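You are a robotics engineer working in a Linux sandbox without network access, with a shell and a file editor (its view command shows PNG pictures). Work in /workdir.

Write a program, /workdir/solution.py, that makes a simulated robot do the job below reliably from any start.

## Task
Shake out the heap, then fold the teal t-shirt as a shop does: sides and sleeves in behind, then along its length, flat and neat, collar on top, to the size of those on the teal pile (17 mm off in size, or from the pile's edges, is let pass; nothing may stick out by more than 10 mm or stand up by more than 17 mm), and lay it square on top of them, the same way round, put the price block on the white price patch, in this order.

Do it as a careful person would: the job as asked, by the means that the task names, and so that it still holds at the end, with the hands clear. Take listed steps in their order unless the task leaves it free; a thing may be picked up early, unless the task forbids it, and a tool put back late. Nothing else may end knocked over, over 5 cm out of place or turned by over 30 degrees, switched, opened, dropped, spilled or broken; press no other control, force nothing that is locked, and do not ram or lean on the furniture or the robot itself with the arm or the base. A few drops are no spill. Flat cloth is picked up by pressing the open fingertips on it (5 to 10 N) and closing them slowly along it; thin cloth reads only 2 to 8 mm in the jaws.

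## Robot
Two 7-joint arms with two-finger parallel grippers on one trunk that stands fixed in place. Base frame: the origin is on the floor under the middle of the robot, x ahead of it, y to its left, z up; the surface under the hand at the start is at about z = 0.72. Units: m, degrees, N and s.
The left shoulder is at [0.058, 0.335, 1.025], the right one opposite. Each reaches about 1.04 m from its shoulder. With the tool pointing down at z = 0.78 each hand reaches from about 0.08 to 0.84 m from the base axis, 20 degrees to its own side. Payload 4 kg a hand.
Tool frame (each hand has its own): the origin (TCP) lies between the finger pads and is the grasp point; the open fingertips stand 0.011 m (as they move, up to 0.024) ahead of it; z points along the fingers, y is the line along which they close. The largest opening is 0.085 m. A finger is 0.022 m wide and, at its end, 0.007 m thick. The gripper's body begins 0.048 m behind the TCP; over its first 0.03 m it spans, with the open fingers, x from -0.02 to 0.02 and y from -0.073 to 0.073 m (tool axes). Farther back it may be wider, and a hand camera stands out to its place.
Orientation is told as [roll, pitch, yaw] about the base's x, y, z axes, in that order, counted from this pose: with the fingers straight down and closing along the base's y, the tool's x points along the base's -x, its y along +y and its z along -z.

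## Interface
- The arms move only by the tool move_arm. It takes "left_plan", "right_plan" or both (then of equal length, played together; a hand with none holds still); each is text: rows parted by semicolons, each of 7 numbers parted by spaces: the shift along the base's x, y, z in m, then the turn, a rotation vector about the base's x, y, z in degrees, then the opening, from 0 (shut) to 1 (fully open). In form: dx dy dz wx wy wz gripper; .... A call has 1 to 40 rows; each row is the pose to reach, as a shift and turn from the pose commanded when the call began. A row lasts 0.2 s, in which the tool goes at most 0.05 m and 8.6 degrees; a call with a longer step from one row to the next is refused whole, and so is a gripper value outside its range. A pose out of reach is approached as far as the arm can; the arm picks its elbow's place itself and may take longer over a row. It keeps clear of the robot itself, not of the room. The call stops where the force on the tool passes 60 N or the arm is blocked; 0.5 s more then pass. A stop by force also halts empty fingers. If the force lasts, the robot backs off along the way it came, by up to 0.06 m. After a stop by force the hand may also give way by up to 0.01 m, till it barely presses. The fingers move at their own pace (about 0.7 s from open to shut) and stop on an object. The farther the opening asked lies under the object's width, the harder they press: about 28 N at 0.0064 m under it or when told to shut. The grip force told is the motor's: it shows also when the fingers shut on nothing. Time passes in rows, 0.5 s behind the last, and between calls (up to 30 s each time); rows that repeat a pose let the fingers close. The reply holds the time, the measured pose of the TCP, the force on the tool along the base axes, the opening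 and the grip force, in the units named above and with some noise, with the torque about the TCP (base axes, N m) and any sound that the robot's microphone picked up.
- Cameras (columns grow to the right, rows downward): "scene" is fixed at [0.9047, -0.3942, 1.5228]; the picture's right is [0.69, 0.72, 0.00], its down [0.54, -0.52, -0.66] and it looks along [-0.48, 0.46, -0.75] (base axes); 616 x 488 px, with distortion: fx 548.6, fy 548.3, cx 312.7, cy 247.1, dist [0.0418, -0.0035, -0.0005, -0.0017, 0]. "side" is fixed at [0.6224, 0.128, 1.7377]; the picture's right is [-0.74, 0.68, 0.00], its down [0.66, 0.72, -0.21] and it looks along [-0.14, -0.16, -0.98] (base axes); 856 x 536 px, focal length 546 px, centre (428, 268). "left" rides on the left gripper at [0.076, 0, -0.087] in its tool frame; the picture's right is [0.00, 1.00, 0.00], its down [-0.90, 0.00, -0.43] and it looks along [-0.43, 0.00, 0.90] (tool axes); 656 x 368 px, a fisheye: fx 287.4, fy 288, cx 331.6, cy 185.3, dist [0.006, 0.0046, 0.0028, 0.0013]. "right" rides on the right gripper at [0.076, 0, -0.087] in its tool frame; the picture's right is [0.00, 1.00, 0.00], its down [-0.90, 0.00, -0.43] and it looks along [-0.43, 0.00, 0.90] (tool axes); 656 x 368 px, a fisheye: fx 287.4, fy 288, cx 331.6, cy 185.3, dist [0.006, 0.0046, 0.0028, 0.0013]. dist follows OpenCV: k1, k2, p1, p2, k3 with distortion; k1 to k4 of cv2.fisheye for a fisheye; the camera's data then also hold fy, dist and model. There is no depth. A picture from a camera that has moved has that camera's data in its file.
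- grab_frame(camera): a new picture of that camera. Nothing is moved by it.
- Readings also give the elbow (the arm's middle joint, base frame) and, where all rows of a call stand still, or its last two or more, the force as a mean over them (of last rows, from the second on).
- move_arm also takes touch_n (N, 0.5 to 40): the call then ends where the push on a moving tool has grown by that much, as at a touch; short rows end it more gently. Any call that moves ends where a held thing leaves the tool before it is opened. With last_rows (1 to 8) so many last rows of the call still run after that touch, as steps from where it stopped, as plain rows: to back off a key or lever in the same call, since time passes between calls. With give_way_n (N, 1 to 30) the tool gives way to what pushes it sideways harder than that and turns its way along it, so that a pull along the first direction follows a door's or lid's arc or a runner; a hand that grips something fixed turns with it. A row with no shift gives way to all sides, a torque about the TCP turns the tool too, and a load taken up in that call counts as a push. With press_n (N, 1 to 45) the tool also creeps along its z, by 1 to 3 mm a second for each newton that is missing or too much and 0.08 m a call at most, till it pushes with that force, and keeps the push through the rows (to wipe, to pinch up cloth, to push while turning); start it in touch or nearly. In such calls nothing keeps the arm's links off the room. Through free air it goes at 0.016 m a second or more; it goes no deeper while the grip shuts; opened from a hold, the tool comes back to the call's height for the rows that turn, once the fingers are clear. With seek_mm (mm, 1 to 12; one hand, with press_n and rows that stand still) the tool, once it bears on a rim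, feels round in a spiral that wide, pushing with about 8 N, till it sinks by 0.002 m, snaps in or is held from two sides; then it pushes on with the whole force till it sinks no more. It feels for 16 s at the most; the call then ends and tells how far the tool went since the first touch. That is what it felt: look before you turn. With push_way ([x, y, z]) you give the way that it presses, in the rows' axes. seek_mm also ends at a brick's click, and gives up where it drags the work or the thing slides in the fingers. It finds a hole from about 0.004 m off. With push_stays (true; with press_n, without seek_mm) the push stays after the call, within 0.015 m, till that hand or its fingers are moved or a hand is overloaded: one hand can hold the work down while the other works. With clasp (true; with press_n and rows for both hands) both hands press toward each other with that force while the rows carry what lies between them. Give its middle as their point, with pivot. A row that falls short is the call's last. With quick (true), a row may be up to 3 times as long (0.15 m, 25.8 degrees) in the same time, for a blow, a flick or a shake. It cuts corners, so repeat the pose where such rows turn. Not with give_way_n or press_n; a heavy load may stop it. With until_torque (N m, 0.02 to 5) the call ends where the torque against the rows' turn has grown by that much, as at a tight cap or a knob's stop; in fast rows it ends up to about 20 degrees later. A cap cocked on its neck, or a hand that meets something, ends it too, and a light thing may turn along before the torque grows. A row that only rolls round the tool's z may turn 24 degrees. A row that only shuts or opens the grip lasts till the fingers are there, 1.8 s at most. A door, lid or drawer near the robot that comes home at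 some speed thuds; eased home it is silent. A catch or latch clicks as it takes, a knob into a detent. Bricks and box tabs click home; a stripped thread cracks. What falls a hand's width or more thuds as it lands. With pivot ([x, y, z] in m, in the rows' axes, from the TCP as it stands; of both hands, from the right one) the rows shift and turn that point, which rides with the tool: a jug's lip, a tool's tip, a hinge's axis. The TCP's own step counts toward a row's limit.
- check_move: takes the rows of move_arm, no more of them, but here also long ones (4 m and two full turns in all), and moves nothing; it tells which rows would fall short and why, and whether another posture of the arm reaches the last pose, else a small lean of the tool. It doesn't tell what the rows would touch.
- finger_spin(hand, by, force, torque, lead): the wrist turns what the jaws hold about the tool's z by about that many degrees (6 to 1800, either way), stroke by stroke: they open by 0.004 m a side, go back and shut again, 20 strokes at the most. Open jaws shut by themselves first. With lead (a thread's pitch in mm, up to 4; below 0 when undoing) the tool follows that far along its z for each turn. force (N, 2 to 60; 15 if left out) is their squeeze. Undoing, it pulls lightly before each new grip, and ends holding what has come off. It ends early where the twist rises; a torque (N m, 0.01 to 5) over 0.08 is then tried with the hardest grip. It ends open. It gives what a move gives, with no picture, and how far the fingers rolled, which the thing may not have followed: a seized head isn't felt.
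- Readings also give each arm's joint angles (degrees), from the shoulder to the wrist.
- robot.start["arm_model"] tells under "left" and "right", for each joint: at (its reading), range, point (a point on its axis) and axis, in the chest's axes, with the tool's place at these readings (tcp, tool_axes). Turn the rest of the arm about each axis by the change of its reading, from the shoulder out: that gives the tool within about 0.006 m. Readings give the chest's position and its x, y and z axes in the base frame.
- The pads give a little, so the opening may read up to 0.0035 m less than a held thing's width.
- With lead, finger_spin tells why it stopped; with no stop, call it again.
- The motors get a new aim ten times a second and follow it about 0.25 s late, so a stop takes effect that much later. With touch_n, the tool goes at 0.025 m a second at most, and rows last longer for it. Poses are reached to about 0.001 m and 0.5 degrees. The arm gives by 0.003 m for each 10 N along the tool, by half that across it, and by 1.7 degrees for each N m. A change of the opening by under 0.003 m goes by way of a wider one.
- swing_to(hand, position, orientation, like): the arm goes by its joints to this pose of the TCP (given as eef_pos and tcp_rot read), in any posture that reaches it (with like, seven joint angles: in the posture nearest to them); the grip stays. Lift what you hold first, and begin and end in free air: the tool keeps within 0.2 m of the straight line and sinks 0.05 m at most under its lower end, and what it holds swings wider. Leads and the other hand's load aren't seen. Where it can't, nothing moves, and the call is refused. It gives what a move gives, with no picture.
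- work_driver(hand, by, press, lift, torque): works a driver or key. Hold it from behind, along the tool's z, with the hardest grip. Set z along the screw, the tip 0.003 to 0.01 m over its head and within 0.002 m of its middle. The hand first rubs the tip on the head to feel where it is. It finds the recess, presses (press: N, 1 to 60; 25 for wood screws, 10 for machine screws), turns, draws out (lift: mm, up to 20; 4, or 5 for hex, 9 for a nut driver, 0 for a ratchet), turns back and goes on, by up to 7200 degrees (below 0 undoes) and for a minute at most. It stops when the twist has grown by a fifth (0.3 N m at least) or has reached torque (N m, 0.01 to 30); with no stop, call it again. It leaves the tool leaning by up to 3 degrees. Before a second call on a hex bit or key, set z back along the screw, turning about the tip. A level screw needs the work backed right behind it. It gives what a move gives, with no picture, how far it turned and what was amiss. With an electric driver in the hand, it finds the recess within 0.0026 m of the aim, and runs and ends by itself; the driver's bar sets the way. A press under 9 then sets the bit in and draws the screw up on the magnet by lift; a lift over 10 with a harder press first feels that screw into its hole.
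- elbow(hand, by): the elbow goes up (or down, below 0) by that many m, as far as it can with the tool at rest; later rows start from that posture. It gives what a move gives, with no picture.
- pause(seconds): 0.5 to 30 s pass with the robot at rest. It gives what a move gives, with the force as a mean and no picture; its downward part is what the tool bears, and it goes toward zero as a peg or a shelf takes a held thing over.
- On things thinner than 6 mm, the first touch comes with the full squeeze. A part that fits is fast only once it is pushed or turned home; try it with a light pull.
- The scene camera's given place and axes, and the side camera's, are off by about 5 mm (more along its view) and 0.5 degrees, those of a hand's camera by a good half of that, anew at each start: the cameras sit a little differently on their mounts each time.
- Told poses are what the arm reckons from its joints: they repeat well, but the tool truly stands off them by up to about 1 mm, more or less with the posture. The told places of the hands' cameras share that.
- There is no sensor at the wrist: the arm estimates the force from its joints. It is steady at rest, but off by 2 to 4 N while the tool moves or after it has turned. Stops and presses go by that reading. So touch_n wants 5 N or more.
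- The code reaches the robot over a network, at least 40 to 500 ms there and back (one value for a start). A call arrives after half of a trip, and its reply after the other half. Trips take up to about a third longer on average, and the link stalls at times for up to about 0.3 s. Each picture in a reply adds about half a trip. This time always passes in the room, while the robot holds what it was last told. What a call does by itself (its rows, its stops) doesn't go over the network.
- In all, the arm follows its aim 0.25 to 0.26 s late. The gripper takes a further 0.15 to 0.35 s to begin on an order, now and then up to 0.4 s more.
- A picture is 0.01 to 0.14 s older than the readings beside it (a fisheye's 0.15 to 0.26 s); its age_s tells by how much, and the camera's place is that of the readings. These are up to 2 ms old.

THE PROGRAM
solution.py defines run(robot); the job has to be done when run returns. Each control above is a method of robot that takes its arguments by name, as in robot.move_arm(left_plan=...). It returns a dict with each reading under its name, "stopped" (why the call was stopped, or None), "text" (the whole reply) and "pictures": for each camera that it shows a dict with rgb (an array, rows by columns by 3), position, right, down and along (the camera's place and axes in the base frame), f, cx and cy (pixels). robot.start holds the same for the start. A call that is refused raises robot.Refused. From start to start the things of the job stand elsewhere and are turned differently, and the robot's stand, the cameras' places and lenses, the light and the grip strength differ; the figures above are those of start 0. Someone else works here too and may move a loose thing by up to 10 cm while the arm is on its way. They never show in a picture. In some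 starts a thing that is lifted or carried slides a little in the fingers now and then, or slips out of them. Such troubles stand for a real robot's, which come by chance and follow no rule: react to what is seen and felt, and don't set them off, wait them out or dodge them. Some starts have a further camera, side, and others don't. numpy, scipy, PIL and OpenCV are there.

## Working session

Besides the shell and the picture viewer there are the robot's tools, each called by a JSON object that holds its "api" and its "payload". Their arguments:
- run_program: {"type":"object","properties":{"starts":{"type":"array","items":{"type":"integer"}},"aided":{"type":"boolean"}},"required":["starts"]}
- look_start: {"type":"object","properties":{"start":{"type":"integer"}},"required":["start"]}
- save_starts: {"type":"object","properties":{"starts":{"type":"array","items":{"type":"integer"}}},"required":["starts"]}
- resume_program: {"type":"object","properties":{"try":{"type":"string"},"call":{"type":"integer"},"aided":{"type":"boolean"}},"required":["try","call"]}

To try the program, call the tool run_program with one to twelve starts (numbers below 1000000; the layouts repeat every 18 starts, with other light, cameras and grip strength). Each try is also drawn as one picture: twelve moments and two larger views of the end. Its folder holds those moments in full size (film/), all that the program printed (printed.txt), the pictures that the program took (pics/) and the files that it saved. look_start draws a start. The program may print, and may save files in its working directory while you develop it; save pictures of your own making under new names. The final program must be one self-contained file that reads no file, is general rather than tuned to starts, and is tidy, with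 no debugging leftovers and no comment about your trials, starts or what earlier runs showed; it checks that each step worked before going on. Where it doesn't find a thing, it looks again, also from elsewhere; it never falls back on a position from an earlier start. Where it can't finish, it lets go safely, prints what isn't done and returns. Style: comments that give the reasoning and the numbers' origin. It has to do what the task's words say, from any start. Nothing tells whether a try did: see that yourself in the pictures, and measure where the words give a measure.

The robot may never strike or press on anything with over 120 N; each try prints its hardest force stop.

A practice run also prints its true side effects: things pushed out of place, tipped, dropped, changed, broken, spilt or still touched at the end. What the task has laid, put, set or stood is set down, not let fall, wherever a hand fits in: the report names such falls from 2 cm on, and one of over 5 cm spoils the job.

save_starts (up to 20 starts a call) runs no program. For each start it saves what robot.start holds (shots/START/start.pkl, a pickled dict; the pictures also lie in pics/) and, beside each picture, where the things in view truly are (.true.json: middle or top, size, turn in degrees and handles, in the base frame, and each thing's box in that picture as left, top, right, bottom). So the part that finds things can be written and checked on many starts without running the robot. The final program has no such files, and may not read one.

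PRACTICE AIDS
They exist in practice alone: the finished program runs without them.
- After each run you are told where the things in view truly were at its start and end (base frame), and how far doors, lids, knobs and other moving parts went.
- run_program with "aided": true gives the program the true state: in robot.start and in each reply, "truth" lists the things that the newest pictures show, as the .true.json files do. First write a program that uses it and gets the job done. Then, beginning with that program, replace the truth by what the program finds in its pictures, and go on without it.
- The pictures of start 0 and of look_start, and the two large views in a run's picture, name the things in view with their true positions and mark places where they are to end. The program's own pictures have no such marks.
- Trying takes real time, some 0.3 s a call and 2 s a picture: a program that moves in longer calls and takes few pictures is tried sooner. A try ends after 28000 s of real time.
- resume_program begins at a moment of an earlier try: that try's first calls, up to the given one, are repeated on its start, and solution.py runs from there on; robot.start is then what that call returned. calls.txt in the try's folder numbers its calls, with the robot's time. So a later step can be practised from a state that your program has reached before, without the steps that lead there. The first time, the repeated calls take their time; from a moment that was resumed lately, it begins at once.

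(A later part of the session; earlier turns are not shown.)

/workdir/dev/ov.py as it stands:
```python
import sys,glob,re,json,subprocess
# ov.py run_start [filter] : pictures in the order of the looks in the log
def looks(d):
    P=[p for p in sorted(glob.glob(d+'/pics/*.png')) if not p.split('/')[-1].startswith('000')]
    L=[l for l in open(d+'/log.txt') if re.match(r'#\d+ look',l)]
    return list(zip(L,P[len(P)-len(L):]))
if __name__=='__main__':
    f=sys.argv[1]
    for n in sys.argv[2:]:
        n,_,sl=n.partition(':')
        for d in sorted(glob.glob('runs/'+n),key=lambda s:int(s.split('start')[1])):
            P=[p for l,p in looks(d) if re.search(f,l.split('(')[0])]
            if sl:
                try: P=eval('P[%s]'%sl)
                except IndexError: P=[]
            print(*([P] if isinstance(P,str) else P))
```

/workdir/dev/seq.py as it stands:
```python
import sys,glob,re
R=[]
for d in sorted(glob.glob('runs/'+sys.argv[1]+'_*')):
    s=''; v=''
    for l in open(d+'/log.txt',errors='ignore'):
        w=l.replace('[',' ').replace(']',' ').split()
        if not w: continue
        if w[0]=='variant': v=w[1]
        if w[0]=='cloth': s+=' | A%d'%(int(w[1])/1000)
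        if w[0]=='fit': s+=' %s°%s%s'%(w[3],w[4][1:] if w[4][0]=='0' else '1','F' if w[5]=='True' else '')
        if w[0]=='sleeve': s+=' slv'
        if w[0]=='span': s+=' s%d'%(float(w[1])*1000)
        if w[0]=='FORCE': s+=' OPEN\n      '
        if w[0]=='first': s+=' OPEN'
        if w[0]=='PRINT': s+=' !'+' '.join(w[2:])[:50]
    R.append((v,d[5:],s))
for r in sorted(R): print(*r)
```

View /workdir/pics/m.png

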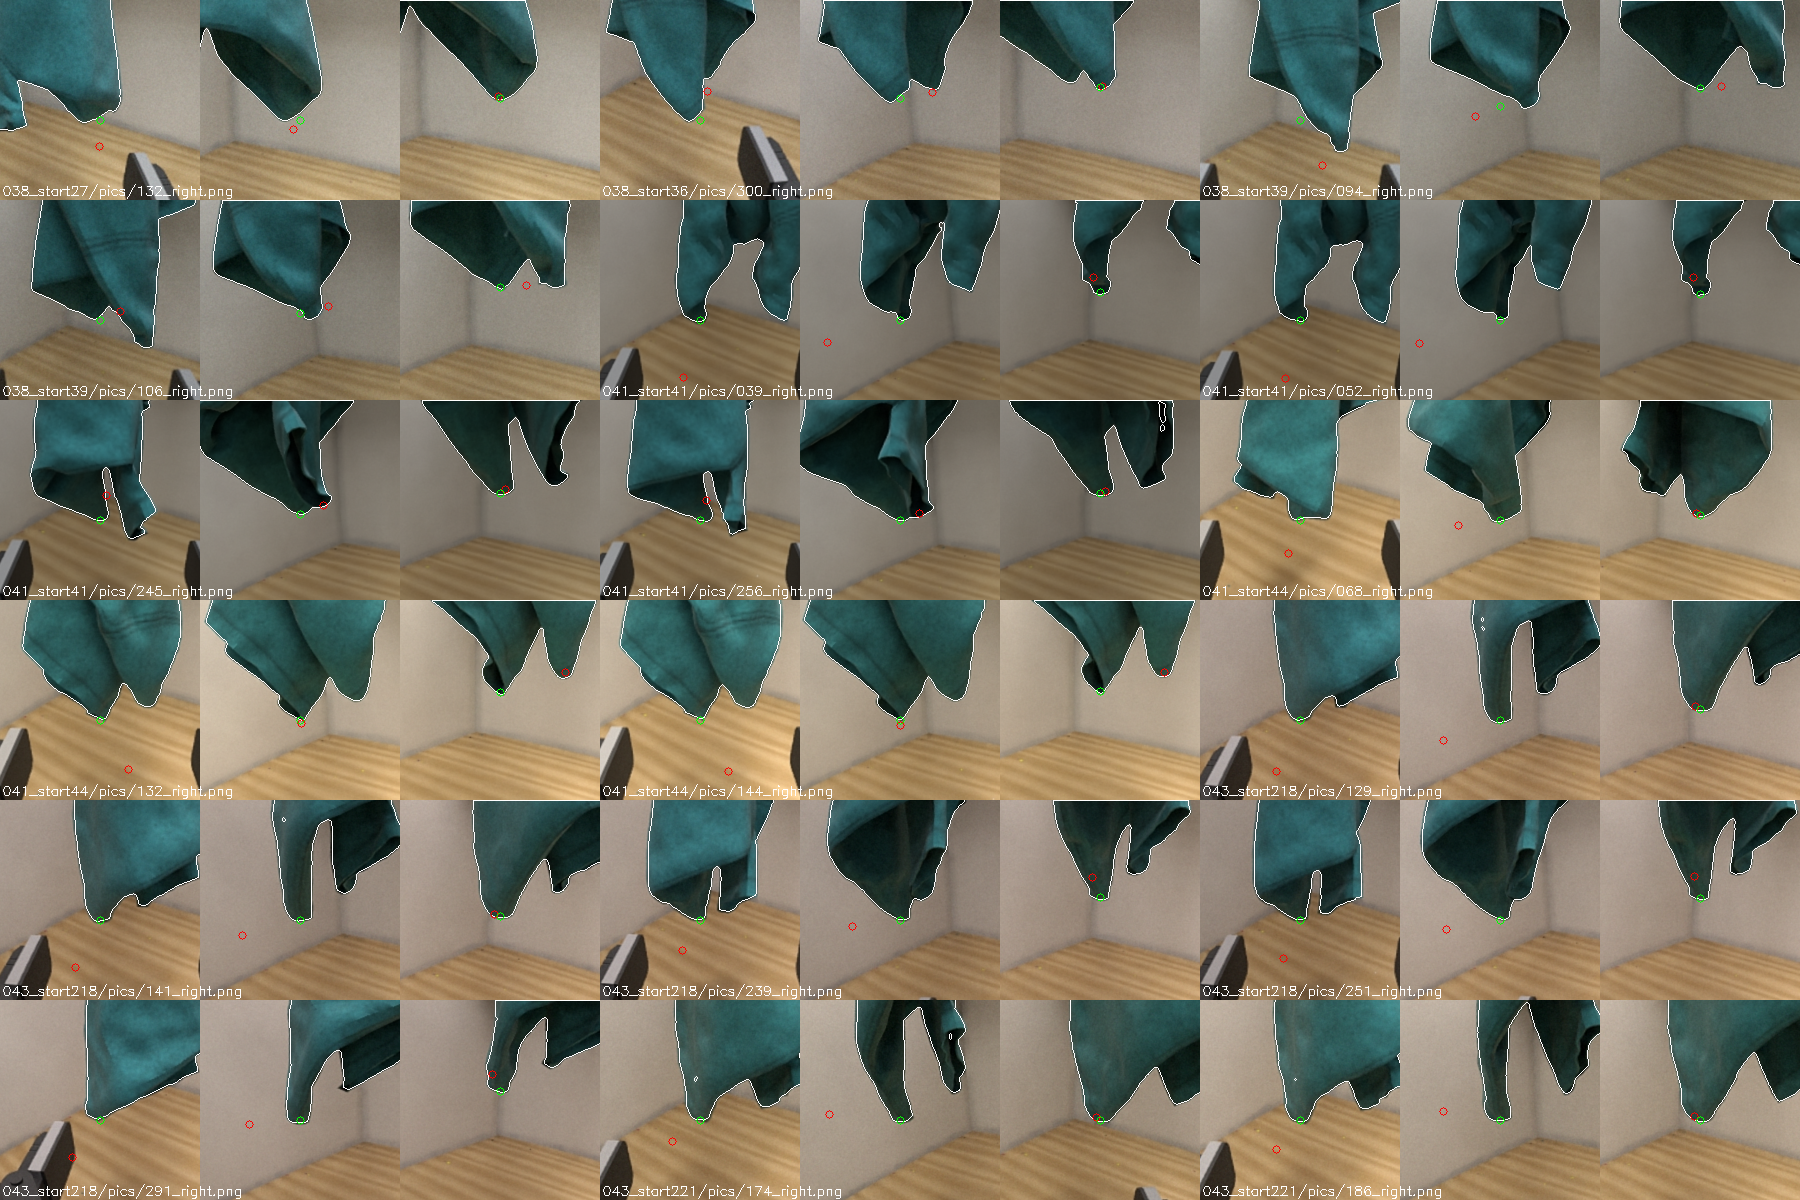

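```bash
cd /workdir; python3 dev/tips2.py good > /tmp/o.txt; grep -v odd /tmp/o.txt | head -3; cat src/[a-z]_*.py > solution.py; cat dev/patch.py | head -30; python3 dev/mock.py 3 /workdir/dev/patch.py 2>&1 | cut -c1-150 | tail -12
```

```text
[[-73. -38. -16. -10.  -4.   2.   7.  16.  33.  82. 159.]
 [-57. -11.  -6.  -3.  -1.  -0.   1.   3.   6.  34.  67.]
 [-33. -23. -12.  -6.  -3.  -2.  -1.  -0.   0.   2.   7.]]
import sys,os; sys.path.insert(0,'/workdir/dev')
from cam import load
PX,PY,PA=map(float,os.environ.get('PILE','0.751,-0.254,1').split(','))
BX,BY,BA=map(float,os.environ.get('BLOCK','0.568,0.395,-64').split(','))
seq=iter(os.environ.get('SEQ','037_start28/pics/023_left,037_start28/pics/050_left,037_start28/pics/078_left,037_start28/pics/088_left,037_start28/pics/099_left,037_start28/pics/119_right').split(','))
def see_shirt(arms,pile,hands=HANDS):
    look_down(arms,hands[0],{"left": [0.59, 0.13, 1.14], "right": [0.585, 0.06, 1.12]}[hands[0]]); p=load('/workdir/runs/'+next(seq)+'.png'); col=sample(p,level(MAP,0.725))
    return Cloth(col,teal_parts(col,pile.hides(p,0.725)|(MAP[...,1]<-0.125))[0])
def pile_outline(p,z): return Frame((PX,PY),PA),np.array([0.226,0.184])
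def lowest_tip(p,top): return top-[0,0,0.5]
def tip_in_depth(a,b,t): return t
blk=[Frame((BX,BY),BA)]
def white_label(p,z,size): return blk[0] if size[0]<0.06 else Frame((PX-0.18,PY),PA+90)
_mb=move_block
def move_block(arms,hand,block,goal,*a,**k):
    w=Arms.width; Arms.width=lambda s,h:0.03 if h=='left' else 0.05
    _mb(arms,hand,block,goal,*a,**k); Arms.width=w; blk[0]=goal
_mv=Arms.move
def mv(s,*a,**k):
    if 'touch_n' in k and k.get('speed')==0.015: a=({'right':s.shifted('right',-0.03*UP)},)
    _mv(s,*a,**k)
    if k.get('touch_n')==6: s.last['stopped']='touch'
Arms.move=mv
def see_strip(arms,pile): return see_front(arms,pile,('right',))
class Packet:
    n=0; covers=True
    def __init__(s,arms,pile): stereo_pair(arms,pile.frame.origin); Packet.n+=1
    def flares(s): return [(a,sd) for sd in (1,-1) for a in (-0.08,-0.03,0.02,0.07)] if Packet.n==1 else []
    def humps(s): return [(0.06,-0.07),(-0.09,-0.07),(0.06,0.07)] if Packet.n==2 else []
    def fault(s): return None
call 94 ['pinch_across:1020', 'pinch:247'] rows 16 {'arms': 0.032} {'left': [-2, 67, -15, 53, -15, 58, -87], 'right': [20, 73, -15, 38, -3, 57, 71]}
call 95 ['stack_shirt:1287', 'fold_onto_pile:1032'] rows 16 {'arms': 0.019} {'left': [-9, 51, -30, 61, -10, 18, -68], 'right': [30, 58, 8, 40, 2, 24, 
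call 96 ['stack_shirt:1287', 'fold_onto_pile:1042'] rows 11 {'arms': 0.029, 'post': 0.025} {'left': [17, 65, -36, 51, -7, -3, -65], 'right': [-31, 49,
call 97 ['stack_shirt:1287', 'fold_onto_pile:1044'] rows 13 {'post': 0.026} {'left': [18, 68, -36, 88, -7, -25, -80], 'right': [-32, 53, -33, 121, 8, 
call 108 ['finish:1140', 'nudge:1120'] rows 40 {'post': 0.022} {'right': [23, 75, 35, 39, 5, 60, -11]}
call 109 ['finish:1140', 'nudge:1120'] rows 8 {'post': 0.026} {'right': [21, 70, 35, 38, 5, 64, -7]}
mock ok, t 257.5999999999999 calls 155 3:1.0/1.0 12:1.0/0.3 15:1.0/1.0 18:0.4/1.0 19:0.0/1.0 21:0.0/0.8 31:0.0/0.0 35:0.5/0.5 36:1.0/1.0 39:0.4/1.0 40
```

{"api": "run_program", "payload": {"starts": [1800,1803,1804,1815,1813,1801,1806,1817,1810,1809,1822,1833]}}

```text
start 1800: the program ran to its end; ended at 440 s after 194 calls; force stops 0; side effects: none; picture: runs/044_start1800/film.png
truly, at the start (base frame, m): teal t-shirt middle [0.745, 0.146, 0.752], its own corners (two of the hem, then the upper outer ends) [[0.666, 0.141, 0.721], [0.738, 0.151, 0.721], [0.794, 0.048, 0.721], [0.69, 0.223, 0.721]], the middle of its top edge [0.829, 0.124, 0.725], 20% lying open; price block middle [0.563, 0.337, 0.735], turned -105.0 degrees; white price patch top [0.568, -0.25, 0.729], turned -90.0 degrees
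truly, at the end (base frame, m): teal t-shirt middle [0.739, -0.253, 0.782], its own corners (two of the hem, then the upper outer ends) [[0.809, -0.238, 0.775], [0.813, -0.301, 0.781], [0.783, -0.217, 0.792], [0.803, -0.295, 0.781]], the middle of its top edge [0.859, -0.25, 0.772], 29% lying open; price block middle [0.569, -0.252, 0.744], turned -90.0 degrees; white price patch top [0.568, -0.25, 0.729], turned -90.0 degrees; folded teal t-shirt middle [0.751, -0.254, 0.76], turned -89.0 degrees; folded teal t-shirt middle [0.749, -0.251, 0.739], turned -92.0 degrees; market board middle [0.703, -0.251, 0.724], turned -90.0 degrees

start 1803: the program ran to its end; ended at 627 s after 281 calls; force stops 0; side effects: none; picture: runs/044_start1803/film.png
truly, at the start (base frame, m): teal t-shirt middle [0.745, 0.146, 0.752], its own corners (two of the hem, then the upper outer ends) [[0.666, 0.142, 0.721], [0.738, 0.151, 0.721], [0.794, 0.048, 0.721], [0.69, 0.223, 0.721]], the middle of its top edge [0.829, 0.124, 0.725], 20% lying open; price block middle [0.546, 0.348, 0.735], turned -123.0 degrees; white price patch top [0.595, -0.251, 0.729], turned -90.0 degrees; market board middle [0.73, -0.251, 0.724], turned -90.0 degrees; folded teal t-shirt middle [0.778, -0.253, 0.76], turned -89.0 degrees; folded teal t-shirt middle [0.776, -0.25, 0.739], turned -91.0 degrees
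truly, at the end (base frame, m): teal t-shirt middle [0.77, -0.247, 0.782], its own corners (two of the hem, then the upper outer ends) [[0.85, -0.2, 0.778], [0.842, -0.283, 0.779], [0.81, -0.192, 0.786], [0.819, -0.282, 0.775]], the middle of its top edge [0.885, -0.242, 0.772], 29% lying open; price block middle [0.595, -0.254, 0.744], turned -90.0 degrees; white price patch top [0.595, -0.251, 0.729], turned -90.0 degrees; bottle of white paint middle [0.837, -0.48, 1.179], turned -99.0 degrees; folded teal t-shirt middle [0.778, -0.253, 0.76], turned -89.0 degrees; market board middle [0.73, -0.251, 0.724], turned -90.0 degrees; bottle cap middle [0.837, -0.48, 1.256], turned -99.0 degrees; folded teal t-shirt middle [0.776, -0.25, 0.739], turned -91.0 degrees
Setback: the price block is not in the left hand

start 1804: the program ran to its end; ended at 714 s after 279 calls; force stops 0; side effects: none; picture: runs/044_start1804/film.png
truly, at the start (base frame, m): teal t-shirt middle [0.745, 0.146, 0.752], its own corners (two of the hem, then the upper outer ends) [[0.666, 0.141, 0.721], [0.738, 0.151, 0.721], [0.794, 0.048, 0.721], [0.69, 0.223, 0.721]], the middle of its top edge [0.829, 0.124, 0.725], 20% lying open; price block middle [0.578, 0.353, 0.735], turned -88.0 degrees; white price patch top [0.585, -0.243, 0.729], turned -84.0 degrees; market board middle [0.719, -0.229, 0.724], turned -84.0 degrees; folded teal t-shirt middle [0.767, -0.227, 0.76], turned -83.0 degrees; folded teal t-shirt middle [0.767, -0.219, 0.739], turned -85.0 degrees
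truly, at the end (base frame, m): teal t-shirt middle [0.756, -0.225, 0.782], its own corners (two of the hem, then the upper outer ends) [[0.826, -0.174, 0.779], [0.836, -0.25, 0.778], [0.826, -0.204, 0.775], [0.817, -0.237, 0.775]], the middle of its top edge [0.866, -0.204, 0.772], 28% lying open; price block middle [0.585, -0.244, 0.744], turned -85.0 degrees; white price patch top [0.585, -0.243, 0.729], turned -84.0 degrees; folded teal t-shirt middle [0.767, -0.228, 0.76], turned -84.0 degrees; market board middle [0.719, -0.229, 0.724], turned -84.0 degrees; folded teal t-shirt middle [0.767, -0.219, 0.739], turned -85.0 degrees
Setback: the price block is not in the left hand

start 1815: the program ran to its end; ended at 540 s after 196 calls; force stops 0; side effects: none; picture: runs/044_start1815/film.png
truly, at the start (base frame, m): teal t-shirt middle [0.745, 0.146, 0.752], its own corners (two of the hem, then the upper outer ends) [[0.666, 0.141, 0.721], [0.738, 0.151, 0.721], [0.794, 0.048, 0.721], [0.69, 0.223, 0.721]], the middle of its top edge [0.829, 0.124, 0.725], 20% lying open; price block middle [0.536, 0.353, 0.735], turned -104.0 degrees; white price patch top [0.589, -0.234, 0.729], turned -92.0 degrees; market board middle [0.724, -0.239, 0.724], turned -92.0 degrees; folded teal t-shirt middle [0.772, -0.243, 0.76], turned -91.0 degrees
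truly, at the end (base frame, m): teal t-shirt middle [0.763, -0.242, 0.782], its own corners (two of the hem, then the upper outer ends) [[0.851, -0.199, 0.783], [0.85, -0.285, 0.776], [0.802, -0.186, 0.784], [0.801, -0.287, 0.785]], the middle of its top edge [0.878, -0.239, 0.772], 27% lying open; price block middle [0.588, -0.234, 0.744], turned -92.0 degrees; white price patch top [0.589, -0.234, 0.729], turned -92.0 degrees; folded teal t-shirt middle [0.771, -0.243, 0.76], turned -91.0 degrees; market board middle [0.724, -0.239, 0.724], turned -92.0 degrees; folded teal t-shirt middle [0.77, -0.241, 0.739], turned -93.0 degrees

start 1813: the program ran to its end; ended at 354 s after 154 calls; force stops 0; side effects: none; picture: runs/044_start1813/film.png
truly, at the start (base frame, m): teal t-shirt middle [0.739, 0.127, 0.752], its own corners (two of the hem, then the upper outer ends) [[0.818, 0.132, 0.721], [0.746, 0.123, 0.721], [0.69, 0.226, 0.721], [0.794, 0.051, 0.721]], the middle of its top edge [0.655, 0.15, 0.725], 20% lying open; price block middle [0.543, 0.35, 0.735], turned -68.0 degrees; white price patch top [0.581, -0.253, 0.729], turned -88.0 degrees; market board middle [0.716, -0.249, 0.724], turned -88.0 degrees; folded teal t-shirt middle [0.764, -0.25, 0.76], turned -87.0 degrees; folded teal t-shirt middle [0.764, -0.246, 0.739], turned -90.0 degrees
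truly, at the end (base frame, m): teal t-shirt middle [0.754, -0.246, 0.782], its own corners (two of the hem, then the upper outer ends) [[0.833, -0.189, 0.778], [0.835, -0.307, 0.772], [0.813, -0.214, 0.791], [0.818, -0.26, 0.776]], the middle of its top edge [0.863, -0.23, 0.772], 29% lying open; price block middle [0.581, -0.25, 0.744], turned -88.0 degrees; white price patch top [0.581, -0.253, 0.729], turned -88.0 degrees; folded teal t-shirt middle [0.764, -0.25, 0.76], turned -87.0 degrees; market board middle [0.716, -0.249, 0.724], turned -88.0 degrees; folded teal t-shirt middle [0.764, -0.246, 0.739], turned -90.0 degrees

start 1801: the program ran to its end; ended at 421 s after 194 calls; force stops 0; side effects: none; picture: runs/044_start1801/film.png
truly, at the start (base frame, m): teal t-shirt middle [0.742, 0.123, 0.755], its own corners (two of the hem, then the upper outer ends) [[0.735, 0.08, 0.721], [0.715, 0.13, 0.722], [0.733, 0.239, 0.721], [0.8, 0.084, 0.721]], the middle of its top edge [0.743, 0.153, 0.777], 18% lying open; price block middle [0.568, 0.35, 0.735], turned -78.0 degrees; white price patch top [0.571, -0.207, 0.729], turned -96.0 degrees; market board middle [0.706, -0.221, 0.724], turned -96.0 degrees; folded teal t-shirt middle [0.753, -0.229, 0.76], turned -95.0 degrees
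truly, at the end (base frame, m): teal t-shirt middle [0.744, -0.229, 0.782], its own corners (two of the hem, then the upper outer ends) [[0.839, -0.208, 0.775], [0.819, -0.259, 0.775], [0.815, -0.187, 0.786], [0.789, -0.282, 0.781]], the middle of its top edge [0.859, -0.233, 0.772], 28% lying open; price block middle [0.571, -0.205, 0.744], turned -97.0 degrees; white price patch top [0.571, -0.207, 0.729], turned -96.0 degrees; folded teal t-shirt middle [0.753, -0.229, 0.76], turned -95.0 degrees; folded teal t-shirt middle [0.751, -0.23, 0.739], turned -98.0 degrees; market board middle [0.706, -0.221, 0.724], turned -96.0 degrees
Setback: the right hand holds nothing

start 1806: the program ran to its end; ended at 376 s after 165 calls; force stops 0; side effects: none; picture: runs/044_start1806/film.png
truly, at the start (base frame, m): teal t-shirt middle [0.742, 0.15, 0.755], its own corners (two of the hem, then the upper outer ends) [[0.749, 0.193, 0.721], [0.769, 0.143, 0.722], [0.752, 0.034, 0.721], [0.684, 0.189, 0.721]], the middle of its top edge [0.741, 0.12, 0.777], 18% lying open; price block middle [0.571, 0.395, 0.735], turned -76.0 degrees; white price patch top [0.586, -0.215, 0.729], turned -97.0 degrees; market board middle [0.72, -0.231, 0.724], turned -97.0 degrees; folded teal t-shirt middle [0.767, -0.239, 0.76], turned -95.0 degrees; folded teal t-shirt middle [0.765, -0.241, 0.739], turned -98.0 degrees
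truly, at the end (base frame, m): teal t-shirt middle [0.757, -0.237, 0.782], its own corners (two of the hem, then the upper outer ends) [[0.837, -0.219, 0.777], [0.832, -0.29, 0.773], [0.81, -0.197, 0.79], [0.804, -0.28, 0.779]], the middle of its top edge [0.872, -0.239, 0.772], 28% lying open; price block middle [0.586, -0.213, 0.744], turned -97.0 degrees; white price patch top [0.586, -0.215, 0.729], turned -97.0 degrees; bottle of white paint middle [0.837, -0.48, 1.179], turned -99.0 degrees; folded teal t-shirt middle [0.767, -0.239, 0.76], turned -95.0 degrees; market board middle [0.72, -0.231, 0.724], turned -97.0 degrees; folded teal t-shirt middle [0.765, -0.241, 0.739], turned -98.0 degrees

start 1817: the program ran to its end; ended at 376 s after 158 calls; force stops 0; side effects: none; picture: runs/044_start1817/film.png
truly, at the start (base frame, m): teal t-shirt middle [0.742, 0.15, 0.755], its own corners (two of the hem, then the upper outer ends) [[0.749, 0.193, 0.721], [0.769, 0.143, 0.722], [0.752, 0.034, 0.721], [0.684, 0.189, 0.721]], the middle of its top edge [0.741, 0.12, 0.777], 18% lying open; price block middle [0.561, 0.35, 0.735], turned -90.0 degrees; white price patch top [0.57, -0.239, 0.729], turned -91.0 degrees; market board middle [0.705, -0.241, 0.724], turned -91.0 degrees; folded teal t-shirt middle [0.753, -0.245, 0.76], turned -90.0 degrees; folded teal t-shirt middle [0.752, -0.242, 0.739], turned -92.0 degrees
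truly, at the end (base frame, m): teal t-shirt middle [0.745, -0.244, 0.782], its own corners (two of the hem, then the upper outer ends) [[0.838, -0.192, 0.775], [0.824, -0.278, 0.773], [0.791, -0.18, 0.791], [0.776, -0.28, 0.785]], the middle of its top edge [0.86, -0.245, 0.772], 28% lying open; price block middle [0.569, -0.241, 0.744], turned -91.0 degrees; white price patch top [0.57, -0.239, 0.729], turned -91.0 degrees; bottle of white paint middle [0.837, -0.48, 1.179], turned -99.0 degrees; folded teal t-shirt middle [0.753, -0.245, 0.76], turned -90.0 degrees; folded teal t-shirt middle [0.752, -0.242, 0.739], turned -92.0 degrees; market board middle [0.705, -0.241, 0.724], turned -91.0 degrees
Setback: the price block is not in the left hand

start 1810: the program ran to its end; ended at 355 s after 150 calls; force stops 0; side effects: none; picture: runs/044_start1810/film.png
truly, at the start (base frame, m): teal t-shirt middle [0.742, 0.123, 0.755], its own corners (two of the hem, then the upper outer ends) [[0.735, 0.08, 0.721], [0.715, 0.13, 0.722], [0.733, 0.239, 0.721], [0.8, 0.084, 0.721]], the middle of its top edge [0.743, 0.153, 0.777], 18% lying open; price block middle [0.579, 0.379, 0.735], turned -62.0 degrees; white price patch top [0.598, -0.244, 0.729], turned -85.0 degrees
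truly, at the end (base frame, m): teal t-shirt middle [0.77, -0.231, 0.782], its own corners (two of the hem, then the upper outer ends) [[0.845, -0.192, 0.782], [0.839, -0.267, 0.783], [0.803, -0.17, 0.791], [0.822, -0.261, 0.781]], the middle of its top edge [0.882, -0.216, 0.772], 27% lying open; price block middle [0.598, -0.243, 0.744], turned -84.0 degrees; white price patch top [0.598, -0.244, 0.729], turned -85.0 degrees; folded teal t-shirt middle [0.78, -0.231, 0.76], turned -84.0 degrees; market board middle [0.732, -0.232, 0.724], turned -85.0 degrees; folded teal t-shirt middle [0.78, -0.224, 0.739], turned -86.0 degrees

start 1809: the program ran to its end; ended at 523 s after 196 calls; force stops 0; side effects: none; picture: runs/044_start1809/film.png
truly, at the start (base frame, m): teal t-shirt middle [0.742, 0.15, 0.755], its own corners (two of the hem, then the upper outer ends) [[0.749, 0.193, 0.721], [0.769, 0.143, 0.722], [0.752, 0.034, 0.721], [0.684, 0.189, 0.721]], the middle of its top edge [0.741, 0.12, 0.777], 18% lying open; price block middle [0.534, 0.374, 0.735], turned -94.0 degrees; white price patch top [0.569, -0.227, 0.729], turned -91.0 degrees; market board middle [0.704, -0.23, 0.724], turned -91.0 degrees
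truly, at the end (base frame, m): teal t-shirt middle [0.741, -0.234, 0.782], its own corners (two of the hem, then the upper outer ends) [[0.832, -0.192, 0.776], [0.835, -0.28, 0.775], [0.809, -0.186, 0.788], [0.79, -0.273, 0.785]], the middle of its top edge [0.855, -0.228, 0.772], 28% lying open; price block middle [0.568, -0.225, 0.744], turned -91.0 degrees; white price patch top [0.569, -0.227, 0.729], turned -91.0 degrees; folded teal t-shirt middle [0.752, -0.234, 0.76], turned -90.0 degrees; folded teal t-shirt middle [0.75, -0.232, 0.739], turned -93.0 degrees; market board middle [0.704, -0.23, 0.724], turned -91.0 degrees

start 1822: the program ran to its end; ended at 485 s after 209 calls; force stops 0; side effects: none; picture: runs/044_start1822/film.png
truly, at the start (base frame, m): teal t-shirt middle [0.745, 0.146, 0.752], its own corners (two of the hem, then the upper outer ends) [[0.666, 0.141, 0.721], [0.738, 0.151, 0.721], [0.794, 0.048, 0.721], [0.69, 0.223, 0.721]], the middle of its top edge [0.829, 0.124, 0.725], 20% lying open; price block middle [0.578, 0.353, 0.735], turned -88.0 degrees; white price patch top [0.585, -0.243, 0.729], turned -84.0 degrees; market board middle [0.719, -0.229, 0.724], turned -84.0 degrees; folded teal t-shirt middle [0.767, -0.227, 0.76], turned -83.0 degrees; folded teal t-shirt middle [0.767, -0.219, 0.739], turned -85.0 degrees
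truly, at the end (base frame, m): teal t-shirt middle [0.763, -0.226, 0.782], its own corners (two of the hem, then the upper outer ends) [[0.837, -0.198, 0.787], [0.851, -0.3, 0.777], [0.808, -0.175, 0.789], [0.804, -0.252, 0.789]], the middle of its top edge [0.866, -0.204, 0.772], 28% lying open; price block middle [0.585, -0.242, 0.744], turned -84.0 degrees; white price patch top [0.585, -0.243, 0.729], turned -84.0 degrees; folded teal t-shirt middle [0.767, -0.226, 0.76], turned -83.0 degrees; market board middle [0.719, -0.229, 0.724], turned -84.0 degrees; folded teal t-shirt middle [0.767, -0.219, 0.739], turned -85.0 degrees

start 1833: the program ran to its end; ended at 342 s after 146 calls; force stops 0; side effects: none; picture: runs/044_start1833/film.png
truly, at the start (base frame, m): teal t-shirt middle [0.745, 0.146, 0.752], its own corners (two of the hem, then the upper outer ends) [[0.666, 0.141, 0.721], [0.738, 0.151, 0.721], [0.794, 0.048, 0.721], [0.69, 0.223, 0.721]], the middle of its top edge [0.829, 0.124, 0.725], 20% lying open; price block middle [0.536, 0.353, 0.735], turned -104.0 degrees; white price patch top [0.589, -0.234, 0.729], turned -92.0 degrees; market board middle [0.724, -0.239, 0.724], turned -92.0 degrees
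truly, at the end (base frame, m): teal t-shirt middle [0.761, -0.243, 0.782], its own corners (two of the hem, then the upper outer ends) [[0.852, -0.198, 0.774], [0.839, -0.285, 0.779], [0.809, -0.19, 0.785], [0.815, -0.297, 0.787]], the middle of its top edge [0.88, -0.234, 0.772], 29% lying open; price block middle [0.588, -0.234, 0.744], turned -92.0 degrees; white price patch top [0.589, -0.234, 0.729], turned -92.0 degrees; folded teal t-shirt middle [0.772, -0.243, 0.76], turned -91.0 degrees; market board middle [0.724, -0.239, 0.724], turned -92.0 degrees; folded teal t-shirt middle [0.77, -0.241, 0.739], turned -93.0 degrees
```

```bash
cd /workdir; python3 dev/seq.py 044; for d in runs/044_*; do echo "$d tips $(grep -ac '^tip' $d/log.txt) spans $(grep -ac '^span' $d/log.txt) $(grep -a '^packet' $d/log.txt | tail -1 | cut -c1-120)"; done; python3 dev/pm.py 044
```

```text
 044_start1800  | A29 60°.55 s466 | A108 -114°.42 s502 | A86 -74°.92 slv s489 | A90 19°1 s498 | A87 12°1F | A128 OPEN
 044_start1801  | A27 51°.54 !the right hand holds nothing | A28 -74°.59 s494 | A73 1°.96 s499 | A106 14°.92F | A134 OPEN
 044_start1803  | A29 -116°.51 s460 | A108 -113°.39 s498 | A83 -75°.7 slv s486 | A75 7°.7 s480 | A111 -113°.38 s494 | A83 -75°1 slv s494 | A73 1°1 s499 | A89 9°.94F | A127 OPEN !the price block is not in the left hand
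 044_start1804  | A28 59°.55 s467 | A108 -109°.46 s490 | A83 -80°1 slv s477 | A75 21°.89 s497 | A100 15°.94F | A126 -4°.76F s473 | A83 -76°1F slv s476 | A89 17°.96F | A131 OPEN !the price block is not in the left hand
 044_start1806  | A25 79°.48 s488 | A86 15°1 s484 | A100 16°.94F | A131 OPEN
 044_start1809  | A25 79°.46 s448 | A53 -45°.45 s490 | A93 -66°1 slv s473 | A96 20°.96 s484 | A97 18°1F | A127 OPEN
 044_start1810  | A26 49°.55 s477 | A83 16°.82 s478 | A96 17°1F | A131 OPEN
 044_start1813  | A28 -148°.55 s459 | A96 11°1 s501 | A89 9°.96F | A128 OPEN
 044_start1815  | A29 59°.52 s457 | A105 55°.49 s494 | A85 -74°1 slv s469 | A97 17°.99 s494 | A101 17°1F | A127 OPEN
 044_start1817  | A25 79°.48 s447 | A93 25°.9 s488 | A97 18°.99F | A131 OPEN !the price block is not in the left hand
 044_start1822  | A28 59°.54 s460 | A107 -108°.49 s484 | A81 -79°.99 slv s474 | A95 20°1 s488 | A96 18°1F | A125 OPEN
 044_start1833  | A30 -117°.54 s479 | A104 10°.97 s510 | A106 12°.96F | A131 OPEN
runs/044_start1800 tips 4 spans 4 packet [[2.0, 1.0], [5.0, 4.0]] [20. 21. 26. 32. 32.] 1.0 [] []
runs/044_start1801 tips 5 spans 2 packet [[3.0, 3.0], [1.0, 3.0]] [22. 23. 25. 29. 30.] 1.04 [] []
runs/044_start1803 tips 7 spans 7 packet [[5.0, 6.0], [-1.0, -1.0]] [16. 17. 24. 31. 32.] 0.97 [] []
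runs/044_start1804 tips 6 spans 6 packet [[-1.0, 6.0], [5.0, 3.0]] [16. 18. 26. 30. 30.] 0.97 [] []
runs/044_start1806 tips 2 spans 2 packet [[3.0, 0.0], [1.0, 3.0]] [17. 19. 24. 30. 32.] 0.98 [] []
runs/044_start1809 tips 4 spans 4 packet [[2.0, 3.0], [4.0, 1.0]] [17. 20. 25. 29. 30.] 1.01 [] []
runs/044_start1810 tips 2 spans 2 packet [[0.0, 4.0], [-2.0, 1.0]] [12. 15. 22. 27. 28.] 0.95 [] []
runs/044_start1813 tips 2 spans 2 packet [[-2.0, 1.0], [2.0, 4.0]] [16. 16. 26. 32. 32.] 0.93 [] []
runs/044_start1815 tips 4 spans 4 packet [[4.0, -2.0], [-2.0, -1.0]] [23. 25. 30. 36. 36.] 1.0 [] []
runs/044_start1817 tips 2 spans 2 packet [[2.0, -4.0], [2.0, -1.0]] [25. 25. 29. 35. 36.] 1.01 [] []
runs/044_start1822 tips 4 spans 4 packet [[6.0, 3.0], [-6.0, 6.0]] [17. 19. 27. 34. 35.] 0.97 [] []
runs/044_start1833 tips 2 spans 2 packet [[4.0, 3.0], [1.0, -5.0]] [15. 17. 21. 26. 27.] 0.92 [] []
044_start1800 ends [-121.  117.] edges [[87, -88], [89, -91], [89, -96], [89, -97], [95, -94]] W 192 print [-24.   5.] top []
044_start1801 ends [-116.  117.] edges [[87, -87], [86, -91], [92, -95], [96, -96], [93, -95]] W 192 print [-28.  -2.] top []
044_start1803 ends [-113.  119.] edges [[94, -87], [92, -89], [96, -91], [100, -90], [99, -89]] W 191 print [-15.  -7.] top []
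044_start1804 ends [-120.  114.] edges [[89, -86], [92, -89], [98, -95], [97, -95], [96, -91]] W 195 print [-23.  -1.] top []
044_start1806 ends [-117.  118.] edges [[89, -87], [89, -89], [91, -96], [94, -96], [90, -92]] W 190 print [-25.  -1.] top []
044_start1809 ends [-118.  117.] edges [[87, -87], [89, -90], [93, -93], [95, -94], [96, -92]] W 190 print [-31.  -4.] top []
044_start1810 ends [-112.  113.] edges [[88, -88], [87, -89], [95, -92], [97, -92], [93, -89]] W 190 print [-26.  -4.] top []
044_start1813 ends [-117.  115.] edges [[90, -92], [91, -92], [92, -97], [96, -98], [87, -90]] W 194 print [-22.  -5.] top []
044_start1815 ends [-114.  122.] edges [[89, -88], [90, -91], [92, -93], [93, -93], [91, -88]] W 186 print [-28.  -9.] top []
044_start1817 ends [-118.  117.] edges [[86, -86], [85, -91], [89, -92], [89, -92], [89, -90]] W 182 print [-26.  -9.] top []
044_start1822 ends [-110.  122.] edges [[89, -90], [91, -91], [96, -95], [97, -100], [96, -91]] W 197 print [-24.   6.] top []
044_start1833 ends [-115.  118.] edges [[81, -87], [86, -88], [92, -87], [96, -87], [93, -86]] W 184 print [-22.   3.] top []
```

View /workdir/pics/m.png

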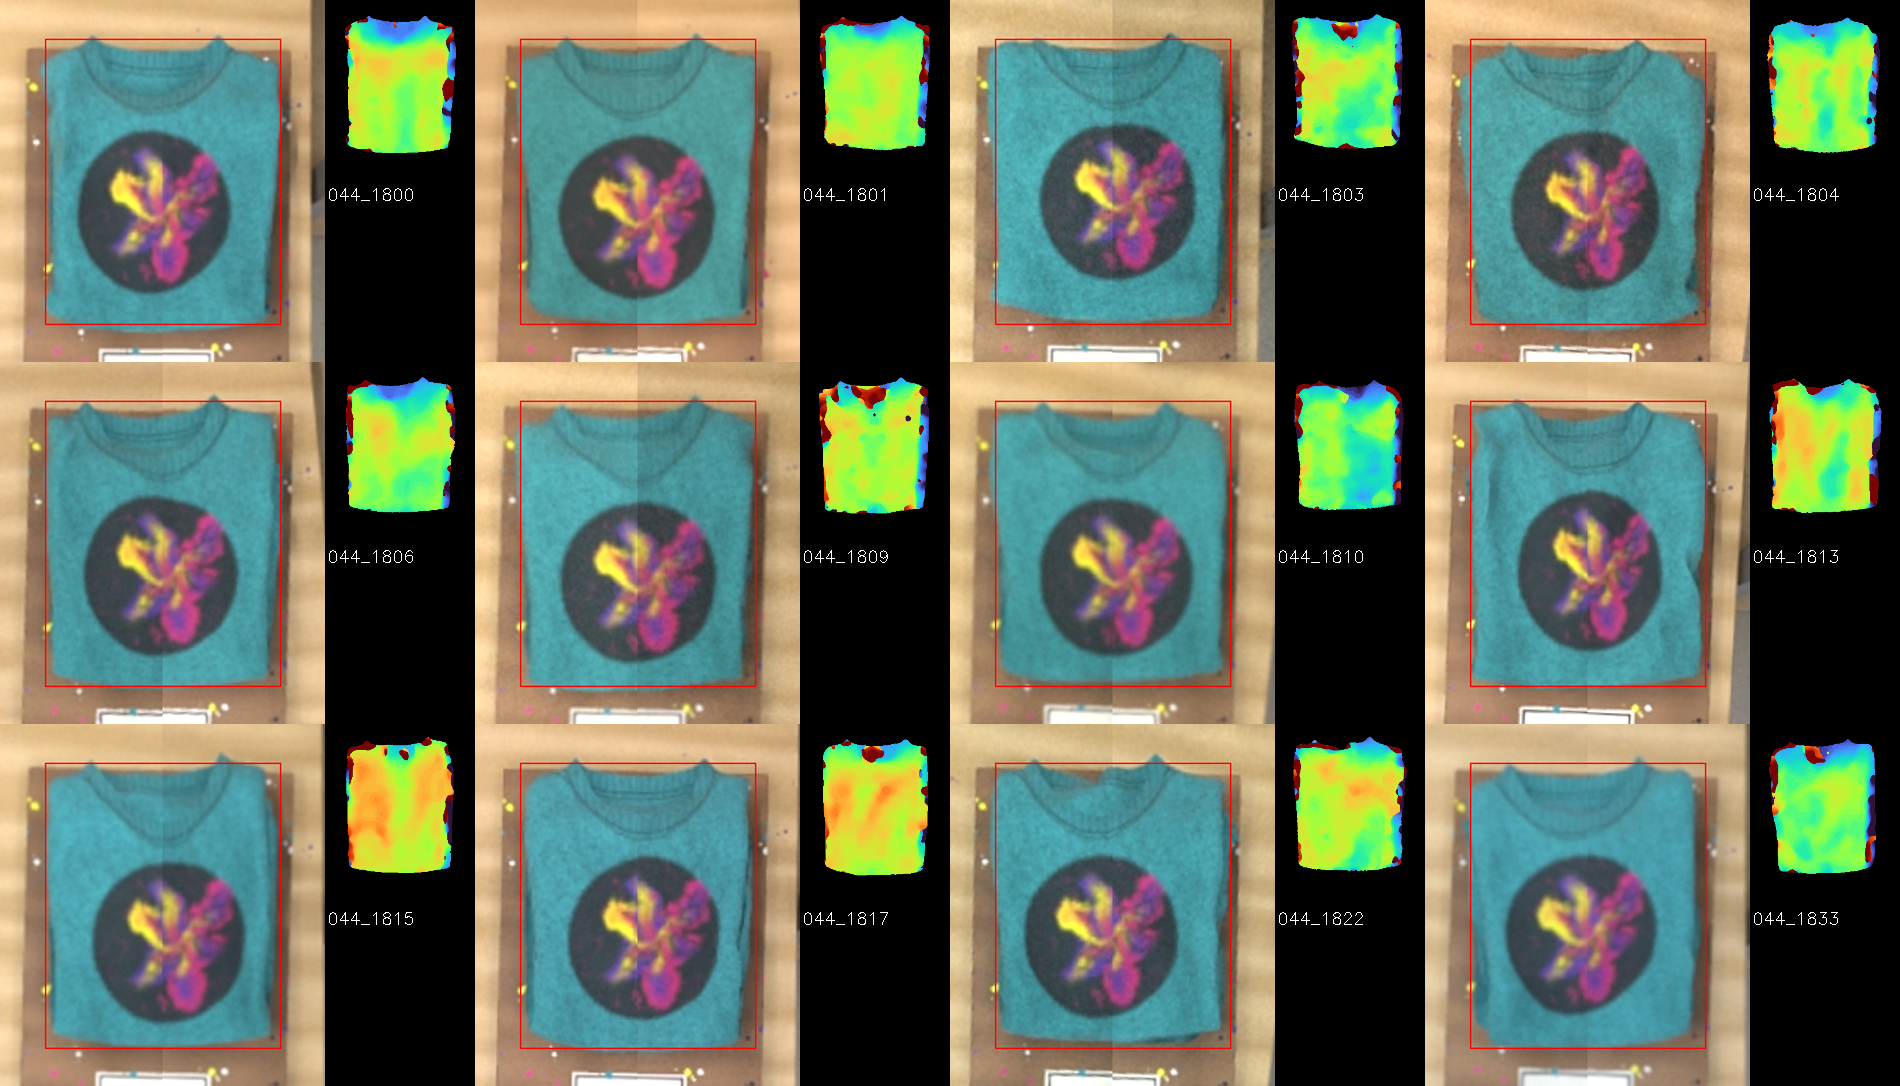

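```bash
cd /workdir && cat dev/final.sh && ls src && wc -l src/*.py && ls runs | tail -15
```

```text
#!/bin/bash
cd /workdir; cat src/[a-y]_*.py | grep -v '# DEV$' | sed 's/^def main(robot):/def run(robot):/' | python3 -c "import sys; sys.stdout.write(sys.stdin.read().rstrip()+'\n')" > ${1:-solution.py}
a_motion.py
b_see.py
c_spread.py
d_fold.py
e_lay.py
f_block.py
y_main.py
z_dev.py
  259 src/a_motion.py
  365 src/b_see.py
  230 src/c_spread.py
   79 src/d_fold.py
  213 src/e_lay.py
  102 src/f_block.py
   66 src/y_main.py
   35 src/z_dev.py
 1349 total
043_start231
043_start232
043_start233
044_start1800
044_start1801
044_start1803
044_start1804
044_start1806
044_start1809
044_start1810
044_start1813
044_start1815
044_start1817
044_start1822
044_start1833
```

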